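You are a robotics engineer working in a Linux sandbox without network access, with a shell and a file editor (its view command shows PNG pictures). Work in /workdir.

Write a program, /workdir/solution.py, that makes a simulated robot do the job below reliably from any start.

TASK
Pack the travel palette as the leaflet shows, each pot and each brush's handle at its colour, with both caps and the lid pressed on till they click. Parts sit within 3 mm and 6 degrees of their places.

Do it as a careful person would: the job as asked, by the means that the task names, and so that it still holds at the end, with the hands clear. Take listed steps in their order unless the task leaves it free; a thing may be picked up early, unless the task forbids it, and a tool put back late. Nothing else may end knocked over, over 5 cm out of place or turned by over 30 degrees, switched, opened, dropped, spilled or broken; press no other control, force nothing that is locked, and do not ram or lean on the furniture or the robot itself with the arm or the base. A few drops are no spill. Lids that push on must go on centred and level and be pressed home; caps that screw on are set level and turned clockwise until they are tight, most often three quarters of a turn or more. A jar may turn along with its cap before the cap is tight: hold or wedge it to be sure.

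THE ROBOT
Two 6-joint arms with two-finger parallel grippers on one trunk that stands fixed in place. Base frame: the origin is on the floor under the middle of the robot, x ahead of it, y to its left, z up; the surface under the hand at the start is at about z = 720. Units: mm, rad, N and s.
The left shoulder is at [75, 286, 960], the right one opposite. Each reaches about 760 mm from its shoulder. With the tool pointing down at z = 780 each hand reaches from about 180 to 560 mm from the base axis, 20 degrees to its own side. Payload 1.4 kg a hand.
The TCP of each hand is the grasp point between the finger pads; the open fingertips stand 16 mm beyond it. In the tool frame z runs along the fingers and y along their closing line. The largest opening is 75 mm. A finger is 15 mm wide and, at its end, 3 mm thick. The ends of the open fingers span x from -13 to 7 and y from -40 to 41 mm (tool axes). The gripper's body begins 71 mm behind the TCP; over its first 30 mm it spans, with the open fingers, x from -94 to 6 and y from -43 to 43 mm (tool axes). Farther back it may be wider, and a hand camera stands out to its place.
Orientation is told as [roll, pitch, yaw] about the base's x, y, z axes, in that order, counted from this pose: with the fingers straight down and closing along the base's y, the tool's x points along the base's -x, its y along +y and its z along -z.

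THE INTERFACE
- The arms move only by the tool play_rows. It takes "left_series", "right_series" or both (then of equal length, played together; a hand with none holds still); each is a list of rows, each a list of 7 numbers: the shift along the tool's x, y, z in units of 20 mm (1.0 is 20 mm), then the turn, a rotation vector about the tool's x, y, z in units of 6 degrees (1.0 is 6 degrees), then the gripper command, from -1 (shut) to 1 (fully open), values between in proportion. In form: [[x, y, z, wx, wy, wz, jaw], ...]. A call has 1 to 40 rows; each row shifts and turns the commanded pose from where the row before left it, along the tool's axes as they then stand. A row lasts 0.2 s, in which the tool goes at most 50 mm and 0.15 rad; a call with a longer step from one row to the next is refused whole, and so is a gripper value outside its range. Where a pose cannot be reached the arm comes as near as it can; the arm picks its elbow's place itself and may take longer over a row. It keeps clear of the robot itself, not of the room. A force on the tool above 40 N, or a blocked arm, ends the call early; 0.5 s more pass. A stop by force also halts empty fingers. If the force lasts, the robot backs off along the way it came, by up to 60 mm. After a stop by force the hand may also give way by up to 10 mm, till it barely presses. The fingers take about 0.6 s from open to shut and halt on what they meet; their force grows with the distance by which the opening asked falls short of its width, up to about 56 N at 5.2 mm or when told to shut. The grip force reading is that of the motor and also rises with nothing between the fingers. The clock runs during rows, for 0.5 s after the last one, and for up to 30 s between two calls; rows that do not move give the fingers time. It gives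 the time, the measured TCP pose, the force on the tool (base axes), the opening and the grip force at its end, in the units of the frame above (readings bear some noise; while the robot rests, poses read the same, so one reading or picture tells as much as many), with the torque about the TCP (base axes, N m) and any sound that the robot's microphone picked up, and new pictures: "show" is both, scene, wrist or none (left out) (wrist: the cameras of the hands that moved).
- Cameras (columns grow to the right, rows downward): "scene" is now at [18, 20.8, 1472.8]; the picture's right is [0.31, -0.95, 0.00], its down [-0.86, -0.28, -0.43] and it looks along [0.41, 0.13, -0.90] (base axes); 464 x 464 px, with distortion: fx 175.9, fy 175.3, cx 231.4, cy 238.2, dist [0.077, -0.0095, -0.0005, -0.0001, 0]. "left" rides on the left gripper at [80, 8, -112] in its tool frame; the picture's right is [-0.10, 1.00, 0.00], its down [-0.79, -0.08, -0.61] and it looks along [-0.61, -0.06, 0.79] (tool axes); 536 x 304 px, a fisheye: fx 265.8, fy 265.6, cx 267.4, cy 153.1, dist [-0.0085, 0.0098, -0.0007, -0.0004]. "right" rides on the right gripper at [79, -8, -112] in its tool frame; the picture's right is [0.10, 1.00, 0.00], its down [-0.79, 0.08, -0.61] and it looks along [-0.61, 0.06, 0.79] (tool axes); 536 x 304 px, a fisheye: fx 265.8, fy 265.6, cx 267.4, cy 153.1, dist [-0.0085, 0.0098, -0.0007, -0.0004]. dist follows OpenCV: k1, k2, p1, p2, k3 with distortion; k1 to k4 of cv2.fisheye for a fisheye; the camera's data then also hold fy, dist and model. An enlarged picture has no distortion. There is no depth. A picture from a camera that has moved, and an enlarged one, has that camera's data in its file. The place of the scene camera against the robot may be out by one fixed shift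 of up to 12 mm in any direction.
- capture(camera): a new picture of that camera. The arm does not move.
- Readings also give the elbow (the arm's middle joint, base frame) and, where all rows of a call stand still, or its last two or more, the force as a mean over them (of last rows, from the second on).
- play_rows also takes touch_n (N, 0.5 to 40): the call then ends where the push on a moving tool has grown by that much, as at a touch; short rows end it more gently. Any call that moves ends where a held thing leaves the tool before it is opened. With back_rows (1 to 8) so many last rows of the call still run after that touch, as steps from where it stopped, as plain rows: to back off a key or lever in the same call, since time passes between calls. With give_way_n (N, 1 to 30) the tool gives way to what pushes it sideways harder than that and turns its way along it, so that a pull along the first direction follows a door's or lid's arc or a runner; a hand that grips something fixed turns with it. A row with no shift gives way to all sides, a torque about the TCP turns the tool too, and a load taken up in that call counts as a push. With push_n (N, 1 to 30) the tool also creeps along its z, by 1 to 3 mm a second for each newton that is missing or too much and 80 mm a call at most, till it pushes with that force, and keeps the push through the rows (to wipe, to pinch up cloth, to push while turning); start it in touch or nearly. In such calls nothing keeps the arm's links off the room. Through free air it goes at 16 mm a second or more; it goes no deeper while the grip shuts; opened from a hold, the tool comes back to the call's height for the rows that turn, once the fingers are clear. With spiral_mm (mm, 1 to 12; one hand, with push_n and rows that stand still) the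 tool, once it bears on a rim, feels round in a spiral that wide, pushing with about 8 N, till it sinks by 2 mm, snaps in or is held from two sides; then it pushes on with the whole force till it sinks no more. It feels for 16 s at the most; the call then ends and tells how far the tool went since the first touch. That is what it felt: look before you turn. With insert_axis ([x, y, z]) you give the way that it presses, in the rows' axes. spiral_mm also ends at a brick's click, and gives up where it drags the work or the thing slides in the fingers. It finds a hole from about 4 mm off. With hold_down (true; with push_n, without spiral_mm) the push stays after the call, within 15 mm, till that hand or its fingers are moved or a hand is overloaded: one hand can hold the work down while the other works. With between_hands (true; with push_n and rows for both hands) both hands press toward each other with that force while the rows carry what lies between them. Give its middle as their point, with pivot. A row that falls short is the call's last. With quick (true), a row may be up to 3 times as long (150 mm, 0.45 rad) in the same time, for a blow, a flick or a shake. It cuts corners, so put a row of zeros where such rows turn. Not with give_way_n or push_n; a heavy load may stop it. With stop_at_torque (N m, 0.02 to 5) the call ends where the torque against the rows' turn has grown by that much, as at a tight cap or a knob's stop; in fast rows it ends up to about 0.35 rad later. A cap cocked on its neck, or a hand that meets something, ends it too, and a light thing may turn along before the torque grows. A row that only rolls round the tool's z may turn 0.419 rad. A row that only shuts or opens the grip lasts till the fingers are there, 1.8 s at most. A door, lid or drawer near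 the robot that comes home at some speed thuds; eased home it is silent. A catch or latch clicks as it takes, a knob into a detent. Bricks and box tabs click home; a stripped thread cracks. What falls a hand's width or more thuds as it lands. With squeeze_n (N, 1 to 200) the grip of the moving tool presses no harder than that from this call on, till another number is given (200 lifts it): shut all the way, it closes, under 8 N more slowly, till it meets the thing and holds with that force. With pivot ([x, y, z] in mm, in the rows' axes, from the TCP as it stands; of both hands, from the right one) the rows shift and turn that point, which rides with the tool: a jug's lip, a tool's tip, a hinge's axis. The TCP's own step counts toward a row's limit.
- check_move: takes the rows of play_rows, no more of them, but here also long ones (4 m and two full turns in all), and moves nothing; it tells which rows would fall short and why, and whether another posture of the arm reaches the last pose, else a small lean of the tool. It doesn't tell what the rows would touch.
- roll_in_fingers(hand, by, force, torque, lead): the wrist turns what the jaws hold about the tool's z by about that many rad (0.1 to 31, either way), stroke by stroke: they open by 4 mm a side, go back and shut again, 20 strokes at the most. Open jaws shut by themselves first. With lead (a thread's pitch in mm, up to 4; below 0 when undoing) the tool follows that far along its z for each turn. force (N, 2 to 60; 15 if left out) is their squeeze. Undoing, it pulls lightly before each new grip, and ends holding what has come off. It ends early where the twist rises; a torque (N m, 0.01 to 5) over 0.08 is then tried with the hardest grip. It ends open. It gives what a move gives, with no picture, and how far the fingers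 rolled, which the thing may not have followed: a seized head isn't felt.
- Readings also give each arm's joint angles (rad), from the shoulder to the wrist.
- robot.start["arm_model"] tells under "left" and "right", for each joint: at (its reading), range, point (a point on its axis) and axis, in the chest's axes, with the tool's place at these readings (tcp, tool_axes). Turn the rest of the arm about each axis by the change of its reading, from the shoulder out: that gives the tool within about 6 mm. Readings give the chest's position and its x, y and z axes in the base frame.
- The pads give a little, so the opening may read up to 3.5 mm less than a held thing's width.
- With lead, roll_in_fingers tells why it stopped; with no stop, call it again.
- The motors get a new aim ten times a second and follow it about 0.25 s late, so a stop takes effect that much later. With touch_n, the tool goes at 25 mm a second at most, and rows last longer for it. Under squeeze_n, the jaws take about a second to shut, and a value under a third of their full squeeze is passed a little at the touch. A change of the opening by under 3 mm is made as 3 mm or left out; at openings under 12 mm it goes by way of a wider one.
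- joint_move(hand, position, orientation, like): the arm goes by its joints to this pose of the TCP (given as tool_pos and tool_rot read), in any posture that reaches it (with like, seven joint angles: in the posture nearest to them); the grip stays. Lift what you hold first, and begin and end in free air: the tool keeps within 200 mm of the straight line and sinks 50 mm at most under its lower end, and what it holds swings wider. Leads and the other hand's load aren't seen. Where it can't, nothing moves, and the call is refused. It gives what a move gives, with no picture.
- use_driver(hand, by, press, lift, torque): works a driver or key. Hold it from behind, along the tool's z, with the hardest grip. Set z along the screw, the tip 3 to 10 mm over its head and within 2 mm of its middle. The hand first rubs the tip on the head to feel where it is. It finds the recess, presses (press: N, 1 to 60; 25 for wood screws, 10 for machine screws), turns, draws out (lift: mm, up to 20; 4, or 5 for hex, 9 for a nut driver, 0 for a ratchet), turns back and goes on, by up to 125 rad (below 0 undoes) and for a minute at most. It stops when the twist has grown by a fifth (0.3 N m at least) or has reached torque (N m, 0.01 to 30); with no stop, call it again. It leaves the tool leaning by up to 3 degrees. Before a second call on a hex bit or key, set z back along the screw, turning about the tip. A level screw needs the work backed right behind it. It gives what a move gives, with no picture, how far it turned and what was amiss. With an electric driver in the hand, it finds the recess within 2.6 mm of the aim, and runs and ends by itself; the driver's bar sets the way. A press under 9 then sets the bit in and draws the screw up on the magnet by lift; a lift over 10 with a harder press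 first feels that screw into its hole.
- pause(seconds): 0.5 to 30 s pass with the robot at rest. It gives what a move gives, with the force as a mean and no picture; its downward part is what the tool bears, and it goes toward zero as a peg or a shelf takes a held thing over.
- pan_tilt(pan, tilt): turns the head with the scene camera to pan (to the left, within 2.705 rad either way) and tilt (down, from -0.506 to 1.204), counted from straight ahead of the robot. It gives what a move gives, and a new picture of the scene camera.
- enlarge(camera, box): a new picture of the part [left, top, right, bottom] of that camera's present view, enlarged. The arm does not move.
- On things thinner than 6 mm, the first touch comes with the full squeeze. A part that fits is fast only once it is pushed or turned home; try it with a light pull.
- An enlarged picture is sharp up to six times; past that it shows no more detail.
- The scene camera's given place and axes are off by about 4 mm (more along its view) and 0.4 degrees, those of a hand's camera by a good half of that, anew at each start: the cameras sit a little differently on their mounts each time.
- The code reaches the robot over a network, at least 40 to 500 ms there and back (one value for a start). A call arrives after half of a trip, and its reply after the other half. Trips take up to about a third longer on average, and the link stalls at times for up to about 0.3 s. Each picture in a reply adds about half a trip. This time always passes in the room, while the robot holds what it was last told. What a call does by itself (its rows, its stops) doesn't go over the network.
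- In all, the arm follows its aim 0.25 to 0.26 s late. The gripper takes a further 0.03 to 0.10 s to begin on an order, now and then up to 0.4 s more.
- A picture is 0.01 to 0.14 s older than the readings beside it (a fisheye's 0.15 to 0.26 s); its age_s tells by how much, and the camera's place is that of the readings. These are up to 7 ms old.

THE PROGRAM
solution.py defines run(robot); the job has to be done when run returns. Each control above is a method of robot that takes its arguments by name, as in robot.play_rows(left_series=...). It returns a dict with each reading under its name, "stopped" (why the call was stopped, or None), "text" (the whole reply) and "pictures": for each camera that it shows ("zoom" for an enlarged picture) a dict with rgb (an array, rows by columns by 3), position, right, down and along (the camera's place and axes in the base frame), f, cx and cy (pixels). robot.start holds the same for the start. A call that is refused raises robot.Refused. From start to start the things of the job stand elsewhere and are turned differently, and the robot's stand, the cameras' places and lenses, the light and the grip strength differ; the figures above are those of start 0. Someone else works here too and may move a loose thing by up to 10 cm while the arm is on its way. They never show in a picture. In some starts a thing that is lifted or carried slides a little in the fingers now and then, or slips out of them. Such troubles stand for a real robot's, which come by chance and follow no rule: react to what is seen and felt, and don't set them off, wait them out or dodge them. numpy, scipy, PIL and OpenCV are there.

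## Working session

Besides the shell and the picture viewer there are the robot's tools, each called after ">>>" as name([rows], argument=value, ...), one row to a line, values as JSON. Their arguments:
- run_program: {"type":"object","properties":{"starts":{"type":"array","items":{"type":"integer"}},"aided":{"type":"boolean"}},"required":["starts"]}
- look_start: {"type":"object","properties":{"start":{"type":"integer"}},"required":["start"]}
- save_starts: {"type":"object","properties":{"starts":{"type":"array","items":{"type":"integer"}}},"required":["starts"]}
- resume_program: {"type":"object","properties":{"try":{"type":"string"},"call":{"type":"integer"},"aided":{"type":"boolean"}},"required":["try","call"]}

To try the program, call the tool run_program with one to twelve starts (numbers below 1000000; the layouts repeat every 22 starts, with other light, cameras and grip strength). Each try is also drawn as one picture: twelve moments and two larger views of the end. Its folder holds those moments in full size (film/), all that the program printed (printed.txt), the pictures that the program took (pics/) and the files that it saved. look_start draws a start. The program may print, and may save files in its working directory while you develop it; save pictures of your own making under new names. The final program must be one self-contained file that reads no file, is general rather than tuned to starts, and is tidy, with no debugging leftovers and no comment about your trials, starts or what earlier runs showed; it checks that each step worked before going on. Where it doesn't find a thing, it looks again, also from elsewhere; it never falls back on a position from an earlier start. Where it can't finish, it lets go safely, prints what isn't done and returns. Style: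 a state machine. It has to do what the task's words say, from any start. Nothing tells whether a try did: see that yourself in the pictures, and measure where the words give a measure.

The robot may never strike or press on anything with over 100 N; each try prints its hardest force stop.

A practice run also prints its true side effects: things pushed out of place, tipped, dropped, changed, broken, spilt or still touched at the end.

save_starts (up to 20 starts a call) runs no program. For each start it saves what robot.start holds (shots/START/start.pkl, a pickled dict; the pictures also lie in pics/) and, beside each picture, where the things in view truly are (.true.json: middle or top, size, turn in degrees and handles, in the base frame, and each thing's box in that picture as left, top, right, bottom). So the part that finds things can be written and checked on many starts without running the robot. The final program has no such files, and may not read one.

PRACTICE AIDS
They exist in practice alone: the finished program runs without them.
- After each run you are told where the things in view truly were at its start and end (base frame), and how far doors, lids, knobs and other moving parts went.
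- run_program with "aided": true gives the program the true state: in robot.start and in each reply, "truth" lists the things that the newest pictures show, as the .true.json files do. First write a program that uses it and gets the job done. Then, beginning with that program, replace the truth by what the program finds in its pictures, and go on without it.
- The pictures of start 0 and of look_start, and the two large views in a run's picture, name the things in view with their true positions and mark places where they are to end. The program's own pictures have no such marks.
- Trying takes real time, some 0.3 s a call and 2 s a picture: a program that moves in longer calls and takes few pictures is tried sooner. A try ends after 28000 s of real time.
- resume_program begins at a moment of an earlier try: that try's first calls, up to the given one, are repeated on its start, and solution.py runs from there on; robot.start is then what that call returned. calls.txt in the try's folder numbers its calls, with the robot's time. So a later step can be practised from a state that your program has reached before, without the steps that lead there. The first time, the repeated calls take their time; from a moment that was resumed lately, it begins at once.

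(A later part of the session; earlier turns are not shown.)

```bash
cd /workdir/dev/src; cat a_geometry.py b_view.py c_tray.py
```

```text
"""Packs the travel palette: pots, then caps, then brushes, then the lid.

The head camera surveys the table, the hand cameras guide every grasp and every
placement, and each arm's errors are learnt from pictures of the tray.
Lengths are in mm and angles in rad. The world frame is the robot's base frame
as the head camera first sees it.
"""
import itertools
from dataclasses import dataclass, field

import cv2
import numpy as np
from scipy.spatial.transform import Rotation

# ---------------------------------------------------------------- geometry

X, Y, Z = np.eye(3)
DEG = np.pi / 180
TOOL_DOWN = np.diag([-1.0, 1.0, -1.0])
norm = np.linalg.norm


def unit(v):
    return v / (norm(v, axis=-1, keepdims=True) + 1e-12)


def turn(vector):
    return Rotation.from_rotvec(vector).as_matrix()


def turn_of(matrix):
    return Rotation.from_matrix(matrix).as_rotvec()


def angle_between(a, b):
    return np.arctan2(norm(np.cross(a, b), axis=-1), np.sum(a * b, axis=-1))


def swing(a, b):
    """The smallest rotation that takes direction a to direction b."""
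    axis = np.cross(a, b)
    if norm(axis) < 1e-9:
        axis = np.cross(a, X if abs(a[0]) < 0.9 else Y)
    return turn(unit(axis) * angle_between(a, b))


def tool_axes(yaw, pitch):
    """Fingers down, turned by yaw and pointing outward by pitch."""
    return turn(Z * yaw) @ turn(-Y * pitch) @ TOOL_DOWN


def circle(centre, radius, angles):
    """Points and tangents of a circle about the z axis."""
    c, s = np.cos(angles), np.sin(angles)
    return centre + radius * np.c_[c, s, 0 * c], np.c_[-s, c, 0 * c]


def around(count):
    return (np.arange(count) + 0.5) * 2 * np.pi / count


def segment(a, b, count):
    """Points and tangents inside the straight line from a to b."""
    a, b = np.array(a, float), np.array(b, float)
    share = np.linspace(0, 1, count + 2)[1:-1, None]
    return a + (b - a) * share, np.tile(unit(b - a), (count, 1))


def rectangle(x0, x1, y0, y1, z, count):
    corners = [(x0, y0, z), (x1, y0, z), (x1, y1, z), (x0, y1, z)]
    return [segment(corners[i - 1], corners[i], count) for i in range(4)]


def corners_of(box):
    return np.array(list(itertools.product(box[0:2], box[2:4], box[4:6])), float)


def joined(edges):
    return np.vstack([e[0] for e in edges]), np.vstack([e[1] for e in edges])


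class Pose:
    """A rigid placement: position p and rotation matrix R."""

    def __init__(self, p=(0, 0, 0), R=np.eye(3)):
        self.p, self.R = np.array(p, float), np.array(R, float)

    def __matmul__(self, other):
        return Pose(self.p + self.R @ other.p, self.R @ other.R)

    def __call__(self, points):
        return self.p + np.asarray(points, float) @ self.R.T

    def __sub__(self, other):
        """The shift and turn, in world axes, that lead from other to self."""
        return np.r_[self.p - other.p, turn_of(self.R @ other.R.T)]

    @property
    def inv(self):
        return Pose(-self.p @ self.R, self.R.T)

    @property
    def axis(self):
        return self.R[:, 2]

    def shifted(self, shift):
        return Pose(self.p + shift, self.R)

    def nudged(self, step):
        return Pose(self.p + step[:3], turn(step[3:]) @ self.R)

    def toward(self, other, share):
        return self.nudged((other - self) * share)


# ---------------------------------------------------------------- pictures

# Ranges of hue (degrees), saturation and brightness (the board's is 1).
PAINTS = {
    "red": ((346, 367), (0.52, 2), (0.25, 9)),
    "brown": ((6, 26), (0.28, 0.73), (0.08, 0.90)),
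    "orange": ((13, 35), (0.58, 2), (0.18, 9)),
    "brass": ((37, 50), (0.42, 0.72), (0.35, 9)),
    "yellow": ((44, 62), (0.58, 2), (0.25, 9)),
    "green": ((70, 118), (0.32, 2), (0.10, 9)),
    "azure": ((206, 228), (0.38, 2), (0.20, 9)),
    "blue": ((227, 260), (0.33, 2), (0.12, 9)),
    "purple": ((292, 346), (0.27, 2), (0.20, 9)),
    "white": (None, (-1, 0.26), (0.40, 9)),
    "black": (None, (-1, 0.36), (-1, 0.45)),
    "board": ((27, 44), (0.25, 0.52), (0.35, 9)),
    "table": ((90, 165), (0.09, 0.34), (0.22, 0.9)),
    "cloth": ((204, 230), (0.14, 0.40), (0.20, 9)),
}


def within(value, limits, softness):
    inside = np.minimum(value - limits[0], limits[1] - value)
    return np.clip(inside / softness + 0.5, 0, 1)


def camera_pose(picture):
    u, _, v = np.linalg.svd(np.array([picture["right"], picture["down"], picture["along"]]).T)
    return Pose(picture["position"], u @ v)


class View:
    """An enlarged (pinhole) picture and the pose of the camera that took it."""

    def __init__(self, picture, pose, balance=(1, 1, 1)):
        self.pose = pose
        self.f = float(picture["f"])
        self.centre = np.array([picture["cx"], picture["cy"]], float)
        self.raw = cv2.GaussianBlur(picture["rgb"].astype(np.float32), (0, 0), 0.8)
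        self.size = np.array(self.raw.shape[1::-1])
        self.whole, self.free = np.ones((2, *self.raw.shape[:2]), np.uint8)
        self.set_balance(balance)

    def set_balance(self, balance):
        rgb = self.raw * np.float32(balance)
        self.tones = np.sqrt(rgb + 10) * 20
        self.hue, self.saturation, value = cv2.split(cv2.cvtColor(rgb + 2, cv2.COLOR_RGB2HSV))
        self.brightness, self.paints = value / np.percentile(value, 70), {}
        board = self.paint("board") > 0.9
        if board.mean() > 0.03:
            self.brightness = value / np.median(value[board])
        self.paints = {}

    def paint(self, name):
        """For each pixel, how well it matches a paint, from 0 to 1."""
        if name not in self.paints:
            hues, saturations, values = PAINTS[name]
            match = within(self.saturation, saturations, 0.1) * within(self.brightness, values, 0.14)
            if hues:
                middle = np.mean(hues)
                match *= within((self.hue - middle + 180) % 360 - 180 + middle, hues, 6)
            else:
                match *= 1 - np.maximum(self.paint("table"), self.paint("cloth"))
            self.paints[name] = match.astype(np.float32)
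        return self.paints[name]

    def depth(self, points):
        return (points - self.pose.p) @ self.pose.axis

    def project(self, points):
        local = (np.asarray(points, float) - self.pose.p) @ self.pose.R
        return local[..., :2] / np.maximum(local[..., 2:], 1.0) * self.f + self.centre

    def ray(self, pixels):
        flat = (np.asarray(pixels, float) - self.centre) / self.f
        return np.concatenate([flat, np.ones_like(flat[..., :1])], -1) @ self.pose.R.T

    def hit(self, pixels, z):
        """Where the rays through pixels meet the level plane at height z."""
        ray = self.ray(pixels)
        return self.pose.p + ray * (z - self.pose.p[2]) / np.minimum(ray[..., 2:], -1e-3)

    def sample(self, image, pixels):
        grid = np.asarray(pixels, np.float32).reshape(len(pixels), -1, 2)
        values = cv2.remap(image, grid[..., 0], grid[..., 1], cv2.INTER_LINEAR)
        return values.reshape(np.shape(pixels)[:-1] + image.shape[2:])

    def shows(self, points, free=None):
        pixels = self.project(points)
        inside = (pixels > 3).all(-1) & (pixels < self.size - 4).all(-1) & (self.depth(points) > 20)
        column, row = np.clip(pixels, 0, self.size - 1).astype(int).T
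        return inside & ((self.free if free is None else free)[row, column] > 0)

    def cover(self, mask, points, margin=0):
        """Clears the outline of a convex body in a mask."""
        points = points[self.depth(points) > 10]
        if len(points) > 2:
            hull = cv2.convexHull(np.clip(self.project(points), -4e3, 4e3).astype(np.int32))
            cv2.fillConvexPoly(mask, hull, 0)
            if margin:
                cv2.polylines(mask, [hull], True, 0, 2 * margin)


@dataclass
class Fit:
    """A body's pose as measured in one view."""
    pose: Pose
    information: np.ndarray = field(default_factory=lambda: np.zeros((6, 6)))
    matched: int = 0
    support: float = 0.0
    colour: float = 0.0
    rare: bool = False

    @property
    def score(self):
        return self.support + self.colour - 0.15 * self.rare

    @property
    def merit(self):
        """Ranks poses of the same thing: one that explains more edges is better, a rare stance is worse."""
        return self.score + 1.5 * np.log(1 + self.matched) - 0.35 * self.rare


def spread(shift, tilt):
    """The information matrix of a pose that is known to these deviations."""
    return np.diag(1 / np.r_[np.ones(3) * shift, np.ones(3) * tilt] ** 2)


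def edge_profiles(view, points, tangents, reach):
    """Contrast across projected edges, in half pixel steps from -reach to reach."""
    pixels = view.project(points)
    along = unit(view.project(points + 0.1 * tangents) - pixels)
    across = np.c_[-along[:, 1], along[:, 0]]
    steps = np.arange(-reach - 1, reach + 1.1, 0.5)
    grid = (pixels[:, None, None] + across[:, None, None] * steps[:, None, None]
            + along[:, None, None] * np.array([-1.5, 0, 1.5])[:, None])
    colours = view.sample(view.tones, grid).mean(2)
    return pixels, across, steps[1:-1], norm(colours[:, 2:] - colours[:, :-2], axis=2)


def find_edges(view, points, tangents, reach):
    """For each edge point: its normal, the offset to the edge that is seen, and if there is one."""
    _, across, steps, contrast = edge_profiles(view, points, tangents, reach)
    before, middle, after = contrast[:, :-2], contrast[:, 1:-1], contrast[:, 2:]
    peaks = middle * ((middle >= before) & (middle >= after))
    best = np.argmax(np.sqrt(peaks) / (1 + (steps[1:-1] / reach) ** 2), axis=1)
    a, b, c, peak = (v[np.arange(len(points)), best] for v in (before, middle, after, peaks))
    offset = steps[best + 1] + 0.5 * np.clip(0.5 * (a - c) / np.minimum(a - 2 * b + c, -1e-6), -1, 1)
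    return across, offset, peak > 3


def pixel_rates(view, pose, points, directions):
    """How the pixels of a body's points move along directions with the body's pose."""
    local = (points - view.pose.p) @ view.pose.R
    slant = -np.sum(directions * local[:, :2], axis=1) / local[:, 2]
    rate = (np.c_[directions, slant] * view.f / local[:, 2:]) @ view.pose.R.T
    return np.c_[rate, np.cross(points - pose.p, rate)]


def fit_edges(view, edges_at, pose, prior, reaches, free=None, mean=None):
    """Moves a body till its edges lie on those of the picture."""
    mean, fit = mean or pose, Fit(pose)
    for reach in reaches:
        points, tangents = edges_at(pose, view.pose.p)
        shown = view.shows(points, free)
        if shown.sum() < 12:
            return Fit(pose)
        points, tangents = points[shown], tangents[shown]
        across, offset, found = find_edges(view, points, tangents, reach)
        rates = pixel_rates(view, pose, points, across)
        step, scale = np.zeros(6), max(0.6, reach / 4)
        for _ in range(6):
            weight = found / (1 + ((offset - rates @ step) / scale) ** 2) / (2 * scale) ** 2
            information = (rates.T * weight) @ rates
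            step = np.linalg.solve(information + prior, (rates.T * weight) @ offset - prior @ (pose - mean))
        pose = pose.nudged(step)
        matched = found & (np.abs(offset - rates @ step) < 0.9)
        fit = Fit(pose, information, int(matched.sum()), float(matched.mean()))
    return fit


def slide_edges(view, edges_at, pose, reach, free=None):
    """Shifts a body across the view to where its edges meet the most contrast."""
    points, tangents = edges_at(pose, view.pose.p)
    shown = view.shows(points, free)
    if shown.sum() < 12:
        return pose
    points = points[shown]
    _, across, steps, contrast = edge_profiles(view, points, tangents[shown], 1.5 * reach)
    contrast = cv2.GaussianBlur(np.minimum(contrast, 15), (13, 1), 2.5)
    shifts = np.array(list(itertools.product(np.arange(-reach, reach + 1), repeat=2)))
    index = np.round((shifts @ across.T - steps[0]) * 2).astype(int)
    best = shifts[np.argmax(contrast[np.arange(len(points)), index].sum(1))]
    return pose.shifted(view.pose.R[:, :2] @ best * np.median(view.depth(points)) / view.f)


# ---------------------------------------------------------------- the tray
# The tray's frame lies under its middle on the board, x across it, y along it.

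TABLE_Z, BOARD_Z = 720.0, 729.0
BOARD_HALF = (165.0, 440.0)
WORK_AREA = (-235, 290, -530, 530)
LEAFLET, LEAFLET_SLOPE = (183, 345, -175, 285), 1.75
REST_X, REST_Y, REST_SLOTS = (-54.5, 27.4), (-303, -188), (-199.5, -246, -291.5)
DECK, WELL_FLOOR, BAY_FLOOR, MIXING_FLOOR, LEDGE, LIP = 15.2, 4.4, 4.8, 7.7, 17.4, 26.0
WELL_X, WELL_RADIUS, DOT_X, BAY_DOT_X = 75.0, 18.16, 45.65, -73.22
WELL_Y = 122.56 - 54.07 * np.arange(4)
WELLS = {paint: np.array([side * WELL_X, y, WELL_FLOOR])
         for side, paints in ((1, ("blue", "black", "green", "red")),
                              (-1, ("white", "brown", "orange", "yellow")))
         for paint, y in zip(paints, WELL_Y)}
SLOTS = {"black": -85.63, "purple": -111.6, "orange": -137.6}
MIXING = (-34.24, 34.24, -58.74, 141.61)
LIP_INNER, LIP_OUTER, LEDGE_OUTER = (103.77, 151.36), (107.26, 154.98), (111.3, 159.1)
DIVIDER = (-71.87, -68.33)
RIBS = ((34.45, 6.5), (-47.31, 5.45))
RIB_HALF, NOTCH, RIB_TOP = 2.87, 14.0, 20.1
DOTS = ([(paint, np.array([np.sign(well[0]) * DOT_X + 1, well[1], DECK])) for paint, well in WELLS.items()]
        + [(paint, np.array([BAY_DOT_X - 1, y, BAY_FLOOR])) for paint, y in SLOTS.items()])


def centred(half):
    return (-half[0], half[0], -half[1], half[1])


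def frame_boxes(inner, outer, top):
    return [(-outer[0], outer[0], -outer[1], -inner[1], 0, top), (-outer[0], outer[0], inner[1], outer[1], 0, top),
            (-outer[0], -inner[0], -outer[1], outer[1], 0, top), (inner[0], outer[0], -outer[1], outer[1], 0, top)]


def tray_walls():
    boxes = frame_boxes(LIP_INNER, LEDGE_OUTER, LEDGE) + frame_boxes(LIP_INNER, LIP_OUTER, LIP)
    boxes.append((-LIP_INNER[0], LIP_INNER[0], *DIVIDER, 0, LIP))
    for x, half in RIBS:
        boxes.append((x - RIB_HALF, x + RIB_HALF, -LIP_INNER[1], DIVIDER[0], 0, NOTCH))
        ends = [DIVIDER[0]] + [y + side * half for y in SLOTS.values() for side in (1, -1)] + [-LIP_INNER[1]]
        boxes += [(x - RIB_HALF, x + RIB_HALF, low, high, 0, RIB_TOP) for high, low in zip(ends[::2], ends[1::2])]
    return np.array(boxes)


def dab(x, y, z, first, second):
    """The outline of a colour dot, which is two overlapping discs (dx, dy, radius)."""
    return [circle(np.array([x + dx, y + dy, z]), radius, np.radians(angles))
            for (dx, dy, radius), angles in ((first, np.arange(34, 200, 22.5)), (second, np.arange(236, 360, 22.5)))]


def tray_marks():
    """Edges that can't be mistaken for their neighbours."""
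    edges = rectangle(*MIXING, DECK, 30)
    for x, y, _ in WELLS.values():
        edges.append(circle(np.array([x, y, DECK]), WELL_RADIUS, around(32)))
        edges += dab(np.sign(x) * DOT_X, y, DECK, (0.35, 1.25, 6.18), (1.83, -1.43, 5.8))
    for y in SLOTS.values():
        edges += dab(BAY_DOT_X, y, BAY_FLOOR, (-1.88, 1.24, 7.87), (0.01, -1.91, 7.31))
    return edges


def tray_lines():
    edges = (rectangle(*centred(LIP_OUTER), LIP, 40) + rectangle(*centred(LIP_INNER), LIP, 40)
             + rectangle(*centred(LEDGE_OUTER), LEDGE, 40))
    edges += [segment((-LIP_INNER[0], y, LIP), (LIP_INNER[0], y, LIP), 30) for y in DIVIDER]
    for (x, half), y, side in itertools.product(RIBS, SLOTS.values(), (-1, 1)):
        edges.append(segment((x + side * RIB_HALF, y - half, NOTCH), (x + side * RIB_HALF, y + half, NOTCH), 3))
        edges.append(segment((x - RIB_HALF, y + side * half, RIB_TOP), (x + RIB_HALF, y + side * half, RIB_TOP), 2))
    return edges


TRAY_WALLS = tray_walls()


def behind_boxes(points, eye, boxes):
    rays = unit(eye - points)[:, None] + 1e-9
    low, high = ((side - points[:, None]) / rays for side in (boxes[:, 0::2] + 0.05, boxes[:, 1::2] - 0.05))
    enter, leave = np.minimum(low, high).max(2), np.maximum(low, high).min(2)
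    return ((leave > enter) & (leave > 0)).any(1)


def edge_model(edges, boxes):
    """A function that gives those edges of a body which its boxes don't hide."""
    points, tangents = joined(edges)

    def edges_at(pose, eye):
        seen = ~behind_boxes(points, pose.inv(eye), boxes)
        return pose(points[seen]), tangents[seen] @ pose.R.T
    return edges_at


TRAY_MARKS = edge_model(tray_marks(), TRAY_WALLS)
TRAY_EDGES = edge_model(tray_marks() + tray_lines(), TRAY_WALLS)


def search_tray(view, guess, reach, turns):
    """Finds the pattern of colour dots within reach of a guess; gives a rough pose or None."""
    cell, slack = 2.0, 5
    axis = np.arange(-reach - 190, reach + 190, cell)
    plane = np.stack(np.meshgrid(axis, axis, [DECK], indexing="ij"), -1)[:, :, 0]
    pixels = view.project(guess(plane))
    dots = [dot for dot in DOTS if dot[0] not in ("white", "black")]
    white = view.sample(view.paint("white"), pixels)
    spots, loose = {}, {}
    for paint in {dot[0] for dot in dots}:
        flat = view.sample(view.paint(paint), pixels)
        spots[paint] = (cv2.GaussianBlur(flat, (0, 0), 1.5) - 1.3 * cv2.blur(flat, (13, 13))) * cv2.blur(white, (13, 13))
        loose[paint] = cv2.GaussianBlur(cv2.dilate(spots[paint].clip(0, 0.2), np.ones((slack, slack))), (0, 0), 1)
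    span, best = int(2 * reach / cell), (0, None)
    for angle in turns:
        starts = [np.round((turn(Z * angle) @ point + 190)[:2] / cell).astype(int) for _, point in dots]
        total = sum(loose[paint][i:i + span, j:j + span] for (paint, _), (i, j) in zip(dots, starts))
        if total.max() > best[0]:
            best = total.max(), np.array(starts) + np.unravel_index(total.argmax(), total.shape), angle, total
    if best[1] is None:
        return None
    pairs = []
    for (paint, point), (i, j) in zip(dots, best[1]):
        patch = spots[paint][i - slack:i + slack + 1, j - slack:j + slack + 1]
        if patch.max() > 0.05:
            weight = (patch - 0.5 * patch.max()).clip(0)[..., None]
            near = pixels[i - slack:i + slack + 1, j - slack:j + slack + 1]
            pairs.append((point, (near * weight).sum((0, 1)) / weight.sum()))
    if len(pairs) < 3:
        return None
    shift = np.array(np.unravel_index(best[3].argmax(), best[3].shape)) * cell - reach
    start = pose = guess @ Pose([*shift, 0], turn(Z * best[2]))
    points, seen = (np.array(column) for column in zip(*pairs))
    prior = spread(15, 0.05)
    for _ in range(5):
        miss = seen - view.project(pose(points))
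        weight = np.tile(1 / (1 + norm(miss, axis=1) ** 2 / 9), 2)
        rates = np.vstack([pixel_rates(view, pose, pose(points), np.tile(d, (len(points), 1))) for d in np.eye(2)])
        pose = pose.nudged(np.linalg.solve((rates.T * weight) @ rates + prior,
                                           (rates.T * weight) @ miss.T.ravel() - prior @ (pose - start)))
    return pose


def fit_tray(view, pose, prior, free=None, reach=6):
    rough = fit_edges(view, TRAY_MARKS, pose, prior, (reach, (reach + 2) / 2), free)
    return fit_edges(view, TRAY_EDGES, rough.pose, prior, (3, 2, 2), free, pose)


def white_balance(view, tray):
    """Gains that make the tray's deck grey, or None if too little of it shows."""
    points = tray([(side * x, y, DECK) for side in (1, -1) for x in (45, 58, 92) for y in WELL_Y[1:] + 27])
    points = points[view.shows(points)]
    if len(points) < 5:
        return None
    colours = view.sample(view.raw, view.project(points))
    return np.median(colours.mean(1, keepdims=True) / colours, axis=0)
```

```bash
cd /workdir/dev/src; cat d_parts.py e_ground.py
```

```text
# ---------------------------------------------------------------- the parts

class Turned:
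    """A body of revolution about z, given by rings (z, radius, paint above it, is a sharp edge)."""

    def __init__(self, rings, bulk=()):
        self.z, self.r = (np.array([ring[i] for ring in rings], float) for i in (0, 1))
        self.paints = [ring[2] for ring in rings[:-1]]
        self.sharp = [i for i, ring in enumerate(rings) if ring[3]]
        self.normals = unit(np.c_[np.diff(self.z), -np.diff(self.r)])
        self.rings = np.array([circle(Z * z, r, around(20))[0] for z, r in zip(self.z, self.r)])
        self.hull = self.rings.reshape(-1, 3)
        self.radius = self.r.max()
        self.solids = [self.hull, *bulk]
        run = np.r_[0, np.cumsum(np.hypot(np.diff(self.z), np.diff(self.r)))]
        self.skin = np.vstack([circle(Z * np.interp(s, run, self.z), max(np.interp(s, run, self.r) - 1, 0), around(12))[0]
                               for s in np.linspace(0, run[-1], int(run[-1] / 4))])

    def hidden(self, points, eye):
        share = (self.z - points[:, 2:]) / (eye[2] - points[:, 2:] + 1e-9)
        crossing = points[:, None, :2] + share[..., None] * (eye - points)[:, None, :2]
        return ((share > 1e-6) & (share < 1) & (norm(crossing, axis=2) < self.r - 0.4)).any(1)

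    def edges(self, pose, eye):
        eye, edges = pose.inv(eye), []
        facing, distance = np.arctan2(eye[1], eye[0]), norm(eye[:2])
        for i in self.sharp:
            angles = facing + around(int(np.clip(3 * self.r[i], 14, 52)))
            points, tangents = circle(Z * self.z[i], self.r[i], angles)
            rays = unit(eye - points)
            rays = np.c_[rays[:, 0] * np.cos(angles) + rays[:, 1] * np.sin(angles), rays[:, 2]]
            seen = (rays @ self.normals[i - 1:i + 1].T > 0.15).any(1)
            edges.append((points[seen], tangents[seen]))
        for i in np.flatnonzero(np.diff(self.z) > 5) if distance > 1.5 * self.radius else ():
            for side in (1, -1):
                angle = np.array([facing + side * np.arccos(self.r[i] / distance)])
                ends = [circle(Z * self.z[k], self.r[k], angle)[0][0] for k in (i, i + 1)]
                edges.append(segment(*ends, int((self.z[i + 1] - self.z[i]) / 3)))
        points, tangents = joined(edges)
        seen = ~self.hidden(points, eye)
        return pose(points[seen]), tangents[seen] @ pose.R.T

    def patches(self, pose, eye):
        """Convex pieces (points, paint), the farthest first."""
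        level = pose.inv(eye)[2]
        below = [i for i in range(len(self.paints)) if self.z[i] + self.z[i + 1] < 2 * level]
        above = [i for i in reversed(range(len(self.paints))) if i not in below]
        return [(pose(self.rings[i:i + 2].reshape(-1, 3)), self.paints[i]) for i in above + below]


class Bar:
    """The lid's handle, along x; the clear shell under it hardly shows."""

    def __init__(self, half, paint):
        x, y, z = half
        box = np.array([-x, x, -y, y, -z, z])
        lines = [segment((-x + 2, j * y, k * z), (x - 2, j * y, k * z), 22) for j in (1, -1) for k in (1, -1)]
        lines += [segment((i * x, 1 - y, k * z), (i * x, y - 1, k * z), 7) for i in (1, -1) for k in (1, -1)]
        lines += [segment((i * x, j * y, 1 - z), (i * x, j * y, z - 1), 5) for i in (1, -1) for j in (1, -1)]
        self.edges = edge_model(lines, box[None])
        self.hull, self.paints, self.radius = corners_of(box), [paint], y
        self.solids = [self.hull, corners_of((*centred(LID_HALF), -LID_DROP, -z))]
        self.skin = joined(rectangle(*centred(np.array(LID_HALF) - 1), -LID_DROP, 40))[0]

    def patches(self, pose, eye):
        return [(pose(self.hull), self.paints[0])]


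POT_HALF, CAP_HALF, CAP_RADIUS, LID_HALF = 18.25, 5.7, 17.55, (159.0, 111.5)
BRUSH_HALF, BRUSH_RADIUS, FERRULE = 97.5, 5.0, 45.0
LID_SHELL, HANDLE_HALF = 32.0, (39.6, 6.65, 8.0)
LID_DROP = LID_SHELL + HANDLE_HALF[2]


def pot_shape(paint, capped):
    """A pot about the middle of its capped height."""
    rings = [(0, 0, "white", False), (0, 15.3, "white", True), (1.6, 16.9, "white", True),
             (5.0, 17.05, paint, paint != "white"), (21.55, 17.15, "white", paint != "white")]
    if capped:
        rings += [(25.1, CAP_RADIUS, paint, True), (36.2, CAP_RADIUS, paint, True), (36.5, 0, None, False)]
    else:
        rings += [(24.7, 17.1, "white", True), (26.0, 13.6, "white", False), (32.8, 13.65, "white", True),
                  (32.8, 12.2, paint, paint != "white"), (32.8, 0, None, False)]
    return Turned([(z - POT_HALF, *rest) for z, *rest in rings])


def cap_shape(paint):
    return Turned([(-CAP_HALF, 0, paint, False), (-CAP_HALF, CAP_RADIUS, paint, True),
                   (CAP_HALF - 0.3, CAP_RADIUS, paint, True), (CAP_HALF, 0, None, False)])


def brush_shape(paint):
    """A brush's handle and ferrule about the middle of the whole brush, bristles toward z."""
    rings = [(-BRUSH_HALF, 0, paint, False), (-BRUSH_HALF, 2.7, paint, True), (-55, 3.75, paint, False),
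             (-20, 4.42, paint, False), (12, 4.95, paint, False),
             (FERRULE, 4.8, "brass", True), (54, 4.4, "brass", False), (54, 0, None, False)]
    girth = 1.1 if paint == "orange" else 1.0
    return Turned([(z, girth * r, *rest) for z, r, *rest in rings], [corners_of((-5, 5, -9, 9, 54, BRUSH_HALF))])


@dataclass(eq=False)
class Part:
    name: str
    kind: str
    paint: str
    shape: object
    goal: Pose
    pose: Pose = None
    lost: bool = True
    packed: bool = False
    clicked: bool = False
    attempts: int = 0
    missed_at: list = field(default_factory=list)

    @property
    def slim(self):
        return self.kind in ("brush", "lid")

    @property
    def snaps(self):
        return self.kind in ("cap", "lid")


def leaflet_parts():
    """All parts in the leaflet's order, with their places in the tray's frame."""
    pots = {"red": "cadmium red", "green": "sap green", "black": "lamp black", "blue": "cobalt blue",
            "yellow": "lemon yellow", "orange": "raw sienna", "brown": "burnt sienna", "white": "titanium white"}
    brushes = {"black": "short flat", "purple": "fan blender", "orange": "sable"}
    open_pots = ("white", "blue")
    parts = [Part(name + " pot", "pot", paint, pot_shape(paint, paint not in open_pots), Pose(WELLS[paint] + Z * POT_HALF))
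             for paint, name in pots.items()]
    parts += [Part(paint + " pot cap", "cap", paint, cap_shape(paint), Pose(WELLS[paint] + Z * (2 * POT_HALF - CAP_HALF)))
              for paint in open_pots]
    parts += [Part(name + " brush", "brush", paint, brush_shape(paint), Pose([0, SLOTS[paint], NOTCH + BRUSH_RADIUS], swing(Z, X)))
              for paint, name in brushes.items()]
    lid = Part("lid", "lid", "azure", Bar(HANDLE_HALF, "azure"), Pose(Z * (LEDGE + LID_DROP), turn(Z * np.pi / 2)))
    return parts + [lid]


def match_colours(view, part, poses, slack, free):
    """Slides each pose across the view to where the part's colours match best; gives (quality, pose) pairs."""
    cell = 1.5 if not part.slim else 1.0
    middle, depth = view.project(poses[0].p), view.depth(poses[0].p)
    step, margin = cell * view.f / depth, int(slack / cell)
    outline = (view.project(np.vstack([pose(part.shape.hull) for pose in poses])) - middle) / step
    low = np.maximum(np.floor(outline.min(0)) - 3, -200).astype(int)
    high = np.minimum(np.ceil(outline.max(0)) + 3, 200).astype(int)
    grid = middle + step * np.stack(np.meshgrid(*(np.arange(a - margin, b + margin) for a, b in zip(low, high))), -1)
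    usable = view.sample(free, grid).astype(np.float32)
    paints = sorted(set(part.shape.paints))
    maps = {paint: view.sample(view.paint(paint), grid) for paint in paints}
    results = []
    for pose in poses:
        labels = np.zeros((high - low)[::-1], np.uint8)
        for points, paint in part.shape.patches(pose, view.pose.p):
            corners = ((view.project(points) - middle) / step - low).clip(-1e3, 1e3)
            cv2.fillConvexPoly(labels, cv2.convexHull((corners * 16).astype(np.int32)), paints.index(paint) + 1, shift=4)
        body = (labels > 0).astype(np.float32)
        surround = cv2.dilate(body, np.ones((5, 5))) - body
        total = -cv2.matchTemplate(maps[part.paint] * usable, surround, cv2.TM_CCORR)
        for i, paint in enumerate(paints):
            total += cv2.matchTemplate((2 * maps[paint] - 1) * usable, np.float32(labels == i + 1), cv2.TM_CCORR)
        total /= 0.8 * cv2.matchTemplate(usable, body, cv2.TM_CCORR) + 0.2 * body.sum() + 1
        row, column = np.unravel_index(total.argmax(), total.shape)
        shift = view.pose.R[:, :2] @ [column - margin, row - margin] * cell
        results.append((float(total.max()), pose.shifted(shift)))
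    return sorted(results, key=lambda result: -result[0])


def handle_end(view, part, pose):
    """By how much a brush lies farther along its axis than a pose has it: its end is the first edge across its handle."""
    eye, shifts = pose.inv(view.pose.p), np.arange(16, -16, -0.25)
    arc = circle(-Z * BRUSH_HALF, part.shape.r[1], np.arctan2(eye[1], eye[0]) + np.linspace(-0.7, 0.7, 9))[0]
    sides = pose((shifts + [[-0.8], [0.8]])[..., None, None] * Z + arc)
    before, after = view.sample(view.tones, view.project(sides))
    shown = view.shows(sides.reshape(-1, 3)).reshape(sides.shape[:3]).all((0, 2))
    change = np.sqrt(np.square(after - before).sum(2).mean(1)) * shown
    steps = np.flatnonzero(change > 12 + 0.2 * change.max())
    return shifts[steps[0] + change[steps[0]:][:8].argmax()] if len(steps) else 0.0


def fit_part(view, part, pose, prior, free, mean=None):
    """Fits a part's edges from a pose that is within about 2 mm across the view."""
    reach = float(np.clip(np.round(2.2 * view.f / view.depth(pose.p)), 2, 7))
    if part.kind == "brush":
        along = np.r_[pose.axis, 0, 0, 0]
        prior = prior + 1e3 * np.outer(along, along)
    fit = fit_edges(view, part.shape.edges, pose, prior, (reach, (reach + 2) // 2, 2, 2), free, mean)
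    if part.kind == "brush":
        shift = fit.pose.axis * handle_end(view, part, fit.pose)
        mean = (mean or pose).shifted(shift)
        fit = fit_edges(view, part.shape.edges, fit.pose.shifted(shift), prior, (2, 2), free, mean)
    fit.colour = match_colours(view, part, [fit.pose], 0, free)[0][0]
    return fit


def fit_resting(view, part, pose, ground, free):
    """Fits a part that isn't held. A brush is too thin to show how far off it is, so the ground tells that."""
    if part.kind != "brush":
        give = 0.1 if leaning(pose) else 0.03
        fit = fit_part(view, part, pose, spread(4, [give, give, 0.15]), free)
        fit.rare = part.kind == "pot" and (leaning(fit.pose) or fit.pose.axis[2] < -0.5)
        return fit
    for _ in range(2):
        fit = fit_part(view, part, ground.rested(part, pose, view.pose.p), spread([4, 4, 0.01], [1e-4, 1e-4, 0.1]), free)
        pose = fit.pose
    return fit


def fit_freely(view, part, fit, free):
    """Tries a weak fit again from nearer and farther, since the camera's own pose may be well off."""
    fits, ray = [fit], unit(fit.pose.p - view.pose.p)
    for shift in (-21, -14, -7, 0, 7, 14) if fit.support < 0.75 and fit.colour > 0.3 else ():
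        start = pose = fit.pose.shifted(ray * shift)
        for _ in range(3):
            fits.append(fit_part(view, part, pose, spread(10, 0.06), free, start))
            fits[-1].rare, pose = fit.rare, fits[-1].pose
    return max(fits, key=lambda fit: fit.merit)


def tipped(tilts, count):
    """Upright, and tipped by each of these angles (degrees) in so many directions."""
    return turn(np.vstack([0 * Z] + [circle(0 * Z, tilt * DEG, around(count))[0] for tilt in tilts]))


def leaning(pose):
    return 0.17 < abs(pose.axis[2]) < 0.985


def squared(pose):
    """The pose with its axis made plumb or level, whichever is nearer."""
    axis = unit(pose.axis * ([0, 0, 1] if abs(pose.axis[2]) > 0.5 else [1, 1, 0]))
    return Pose(pose.p, swing(pose.axis, axis) @ pose.R)


def rough_places(view, part, ground, free):
    """Lists of poses, one list for each patch of the part's colour that may be the part."""
    cell = 1.5 if part.slim else 3.0
    height = {"pot": 20, "cap": 8, "brush": 19, "lid": LID_DROP}[part.kind]
    x0, x1, y0, y1 = WORK_AREA
    plane = ground.board(np.stack(np.meshgrid(np.arange(x0, x1, cell), np.arange(y0, y1, cell), [height]), -1)[:, :, 0])
    pixels = view.project(plane)
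    flat = view.sample(view.paint(part.paint) * free, pixels) * (view.depth(plane) > 20)
    if not part.slim:
        flat = cv2.morphologyEx(flat, cv2.MORPH_TOPHAT, np.ones((23, 23)))
        blob = cv2.GaussianBlur(flat, (0, 0), 3) - 0.7 * cv2.blur(flat, (25, 25))
        peaks = np.argwhere((blob == cv2.dilate(blob, np.ones((9, 9)))) & (blob > 0.12))
        peaks = sorted(peaks, key=lambda peak: -blob[tuple(peak)])[:8]
        return [ground.stances(part, plane[tuple(peak)], 9) for peak in peaks]
    count, labels = cv2.connectedComponents(cv2.morphologyEx(np.uint8(flat > 0.5), cv2.MORPH_CLOSE, np.ones((3, 3))))
    places = []
    for label in np.flatnonzero(np.bincount(labels.ravel())[1:] > 120) + 1:
        points = plane[labels == label]
        variances, axes = np.linalg.eigh(np.cov(points.T))
        length, width = np.sqrt(12 * variances[:0:-1])
        if part.kind == "brush" and 70 < length < 190 and width < 25:
            places += [[Pose(points.mean(0) + 22 * along, swing(Z, along))] for along in (axes[:, 2], -axes[:, 2])]
        elif part.kind == "lid" and 55 < length < 125 and width < 40:
            yaw = np.arctan2(axes[1, 2], axes[0, 2])
            places.append([Pose(points.mean(0), turn(Z * (yaw + a * DEG))) for a in range(-8, 9, 2)])
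    return places


def best_stances(view, part, poses, ground, free, slack):
    """Fits the poses that suit both the ground and the colours in the view; gives fits, the best first."""
    poses = [ground.rested(part, pose, view.pose.p) for pose in poses]
    matches = match_colours(view, part, poses, slack, free)[:4 if part.slim else 7]
    fits = [fit_resting(view, part, ground.rested(part, pose, view.pose.p), ground, free)
            for quality, pose in matches if quality > 0]
    return sorted(fits, key=lambda fit: -fit.merit)


def search_part(view, part, ground, free):
    """Looks for a part all over the work area; gives one fit for each likely place, the best first."""
    fits = []
    for poses in rough_places(view, part, ground, free):
        fits += best_stances(view, part, poses, ground, free, 25 if part.kind == "brush" else 13)[:1]
    for fit in fits:
        fit.colour -= 0.25 * sum(norm(fit.pose.p - point) < 15 for point in part.missed_at)
    return sorted(fits, key=lambda fit: -fit.score)


# ---------------------------------------------------------------- heights

class Ground:
    """A map of heights in the world, on a millimetre grid in the board's frame."""
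    LOW, SIZE = np.array([-330, -660]), (760, 1320)

    def __init__(self, board, heights):
        self.board, self.heights, self.grown = board, heights, {}

    @classmethod
    def bare(cls, board, tray):
        """The table, the board, the leaflet, the brush rests and the empty tray."""
        ground = cls(board, np.full(cls.SIZE, TABLE_Z, np.float32))
        ground.fill(board, *centred(BOARD_HALF), 0)
        for x in range(*LEAFLET[:2]):
            ground.fill(board, x, x + 1, *LEAFLET[2:], TABLE_Z - BOARD_Z + (x - LEAFLET[0]) * LEAFLET_SLOPE)
        for x in REST_X:
            ground.fill(board, x - RIB_HALF, x + RIB_HALF, *REST_Y, RIB_TOP + 1)
            for y in REST_SLOTS:
                ground.fill(board, x - RIB_HALF, x + RIB_HALF, y - 6, y + 6, NOTCH + 1)
        ground.fill(tray, -LIP_INNER[0], LIP_INNER[0], DIVIDER[0], LIP_INNER[1], DECK)
        ground.fill(tray, -LIP_INNER[0], LIP_INNER[0], -LIP_INNER[1], DIVIDER[0], BAY_FLOOR)
        ground.fill(tray, *MIXING, MIXING_FLOOR)
        for well in WELLS.values():
            ground.draw(ground.heights, tray(circle(well, 19, around(32))[0]), BOARD_Z + WELL_FLOOR)
        for box in sorted(TRAY_WALLS, key=lambda box: box[5]):
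            ground.fill(tray, *box[:4], box[5])
        return ground

    def cells(self, points):
        index = np.round(self.board.inv(points)[..., :2] - self.LOW).astype(int)
        return np.clip(index[..., 0], 0, self.SIZE[0] - 1), np.clip(index[..., 1], 0, self.SIZE[1] - 1)

    def draw(self, heights, points, z):
        return cv2.fillConvexPoly(heights, cv2.convexHull(np.int32(np.c_[self.cells(points)][:, ::-1])), float(z))

    def fill(self, frame, x0, x1, y0, y1, z):
        self.draw(self.heights, frame(corners_of((x0, x1, y0, y1, 0, 0))), BOARD_Z + z)

    def with_parts(self, parts):
        heights = self.heights.copy()
        for part in parts:
            for points in map(part.pose, part.shape.solids):
                np.maximum(heights, self.draw(np.zeros_like(heights), points, points[:, 2].max()), out=heights)
        return Ground(self.board, heights)

    def under(self, points, margin=0):
        """The greatest height within a margin of each point."""
        if margin not in self.grown:
            disc = cv2.getStructuringElement(cv2.MORPH_ELLIPSE, (2 * margin + 1,) * 2)
            self.grown[margin] = cv2.dilate(self.heights, disc)
        return self.grown[margin][self.cells(points)]

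    def uneven(self, point):
        return np.ptp(self.under(circle(point, 24, around(48))[0])) > 4

    def stances(self, part, point, doubt):
        """The ways in which a pot or cap may stand, lean or lie near a point."""
        if part.kind == "pot":
            ways = [*tipped([90], 16), turn(X * np.pi)] + [*tipped((22, 45, 68, 115), 12)[1:]] * int(self.uneven(point))
            return [Pose(point, R) for R in ways]
        ways = tipped((16, 22, 28), 16)
        skin = part.shape.skin @ ways.transpose(0, 2, 1)
        places = np.vstack([circle(point, reach, around(8))[0] for reach in (0, doubt / 2, doubt)])
        heights = (self.under(places[:, None, None] + skin) - skin[..., 2]).max(2)
        return [Pose(point, ways[lowest]) for lowest in np.unique(heights.argmin(1))]

    def seat_levels(self, part, places, R):
        """For a level part at each of these places, the heights at which it may rest."""
        if part.kind == "lid":
            floors = np.percentile(self.under(places[:, None] + part.shape.skin @ R.T), [50, 90], axis=1).T
        else:
            floors = self.under(places[:, None] + circle(0 * Z, 5, around(6))[0])
        return floors + (LID_DROP if part.kind == "lid" else -(part.shape.hull @ R[2]).min())

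    def seated(self, part, pose):
        """The nearest pose in which a part rests level on the ground, or None if it seems to hover."""
        pose = squared(pose)
        rise = min(self.seat_levels(part, pose.p[None], pose.R)[0] - pose.p[2], key=abs)
        return pose.shifted(Z * rise) if abs(rise) < 14 else None

    def laid(self, pose):
        """How a brush comes to lie over a line: on the two highest supports, one on each side of its middle."""
        along, reach = unit(pose.axis * [1, 1, 0]), np.arange(1, BRUSH_HALF - 3)
        middles = pose.p + np.outer([-3, 0, 3], np.cross(Z, along))[:, None]
        ahead, behind = (self.under(middles + side * np.outer(reach, along)).min(0) for side in (1, -1))
        slopes = (ahead - behind[:, None]) / (reach + reach[:, None])
        heights = ahead - slopes * reach + BRUSH_RADIUS
        axis = unit(along + Z * slopes.flat[heights.argmax()])
        return Pose([*pose.p[:2], heights.max()], swing(pose.axis, axis) @ pose.R)

    def rested(self, part, pose, eye):
        """Slides a part along the line of sight to where it rests on the ground."""
        if part.kind == "brush":
            levels = np.arange(TABLE_Z, BOARD_Z + 50, 2)
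            places = eye + np.outer((levels - eye[2]) / (pose.p[2] - eye[2]), pose.p - eye)
            poses = [self.laid(Pose(place, pose.R)) for place in places]
            heights = np.array([laid.p[2] for laid in poses])
            laid = poses[np.argmin(np.abs(heights - levels) + 0.1 * np.abs(heights - pose.p[2]))]
            return Pose(eye + (pose.p - eye) * (laid.p[2] - eye[2]) / (pose.p[2] - eye[2]), laid.R)
        skin = part.shape.skin @ pose.R.T
        skin = skin[skin[:, 2] < skin[:, 2].min() + 16] * (1 if part.slim or leaning(pose) else [0.8, 0.8, 1])
        levels = np.arange(TABLE_Z, BOARD_Z + 45) - (np.vstack(part.shape.solids) @ pose.R[2]).min()
        places = eye + np.outer((levels - eye[2]) / (pose.p[2] - eye[2]), pose.p - eye)
        points = places[:, None] + skin
        clear = (points[..., 2] > self.under(points) - 0.6).all(1)
        level = clear & (np.abs(self.seat_levels(part, places, pose.R) - levels[:, None]) < 0.7).any(1)
        if level.any() and not leaning(pose):
            return Pose(places[level][np.abs(levels[level] - pose.p[2]).argmin()], pose.R)
        return Pose(places[np.argmax(clear)], pose.R)
```

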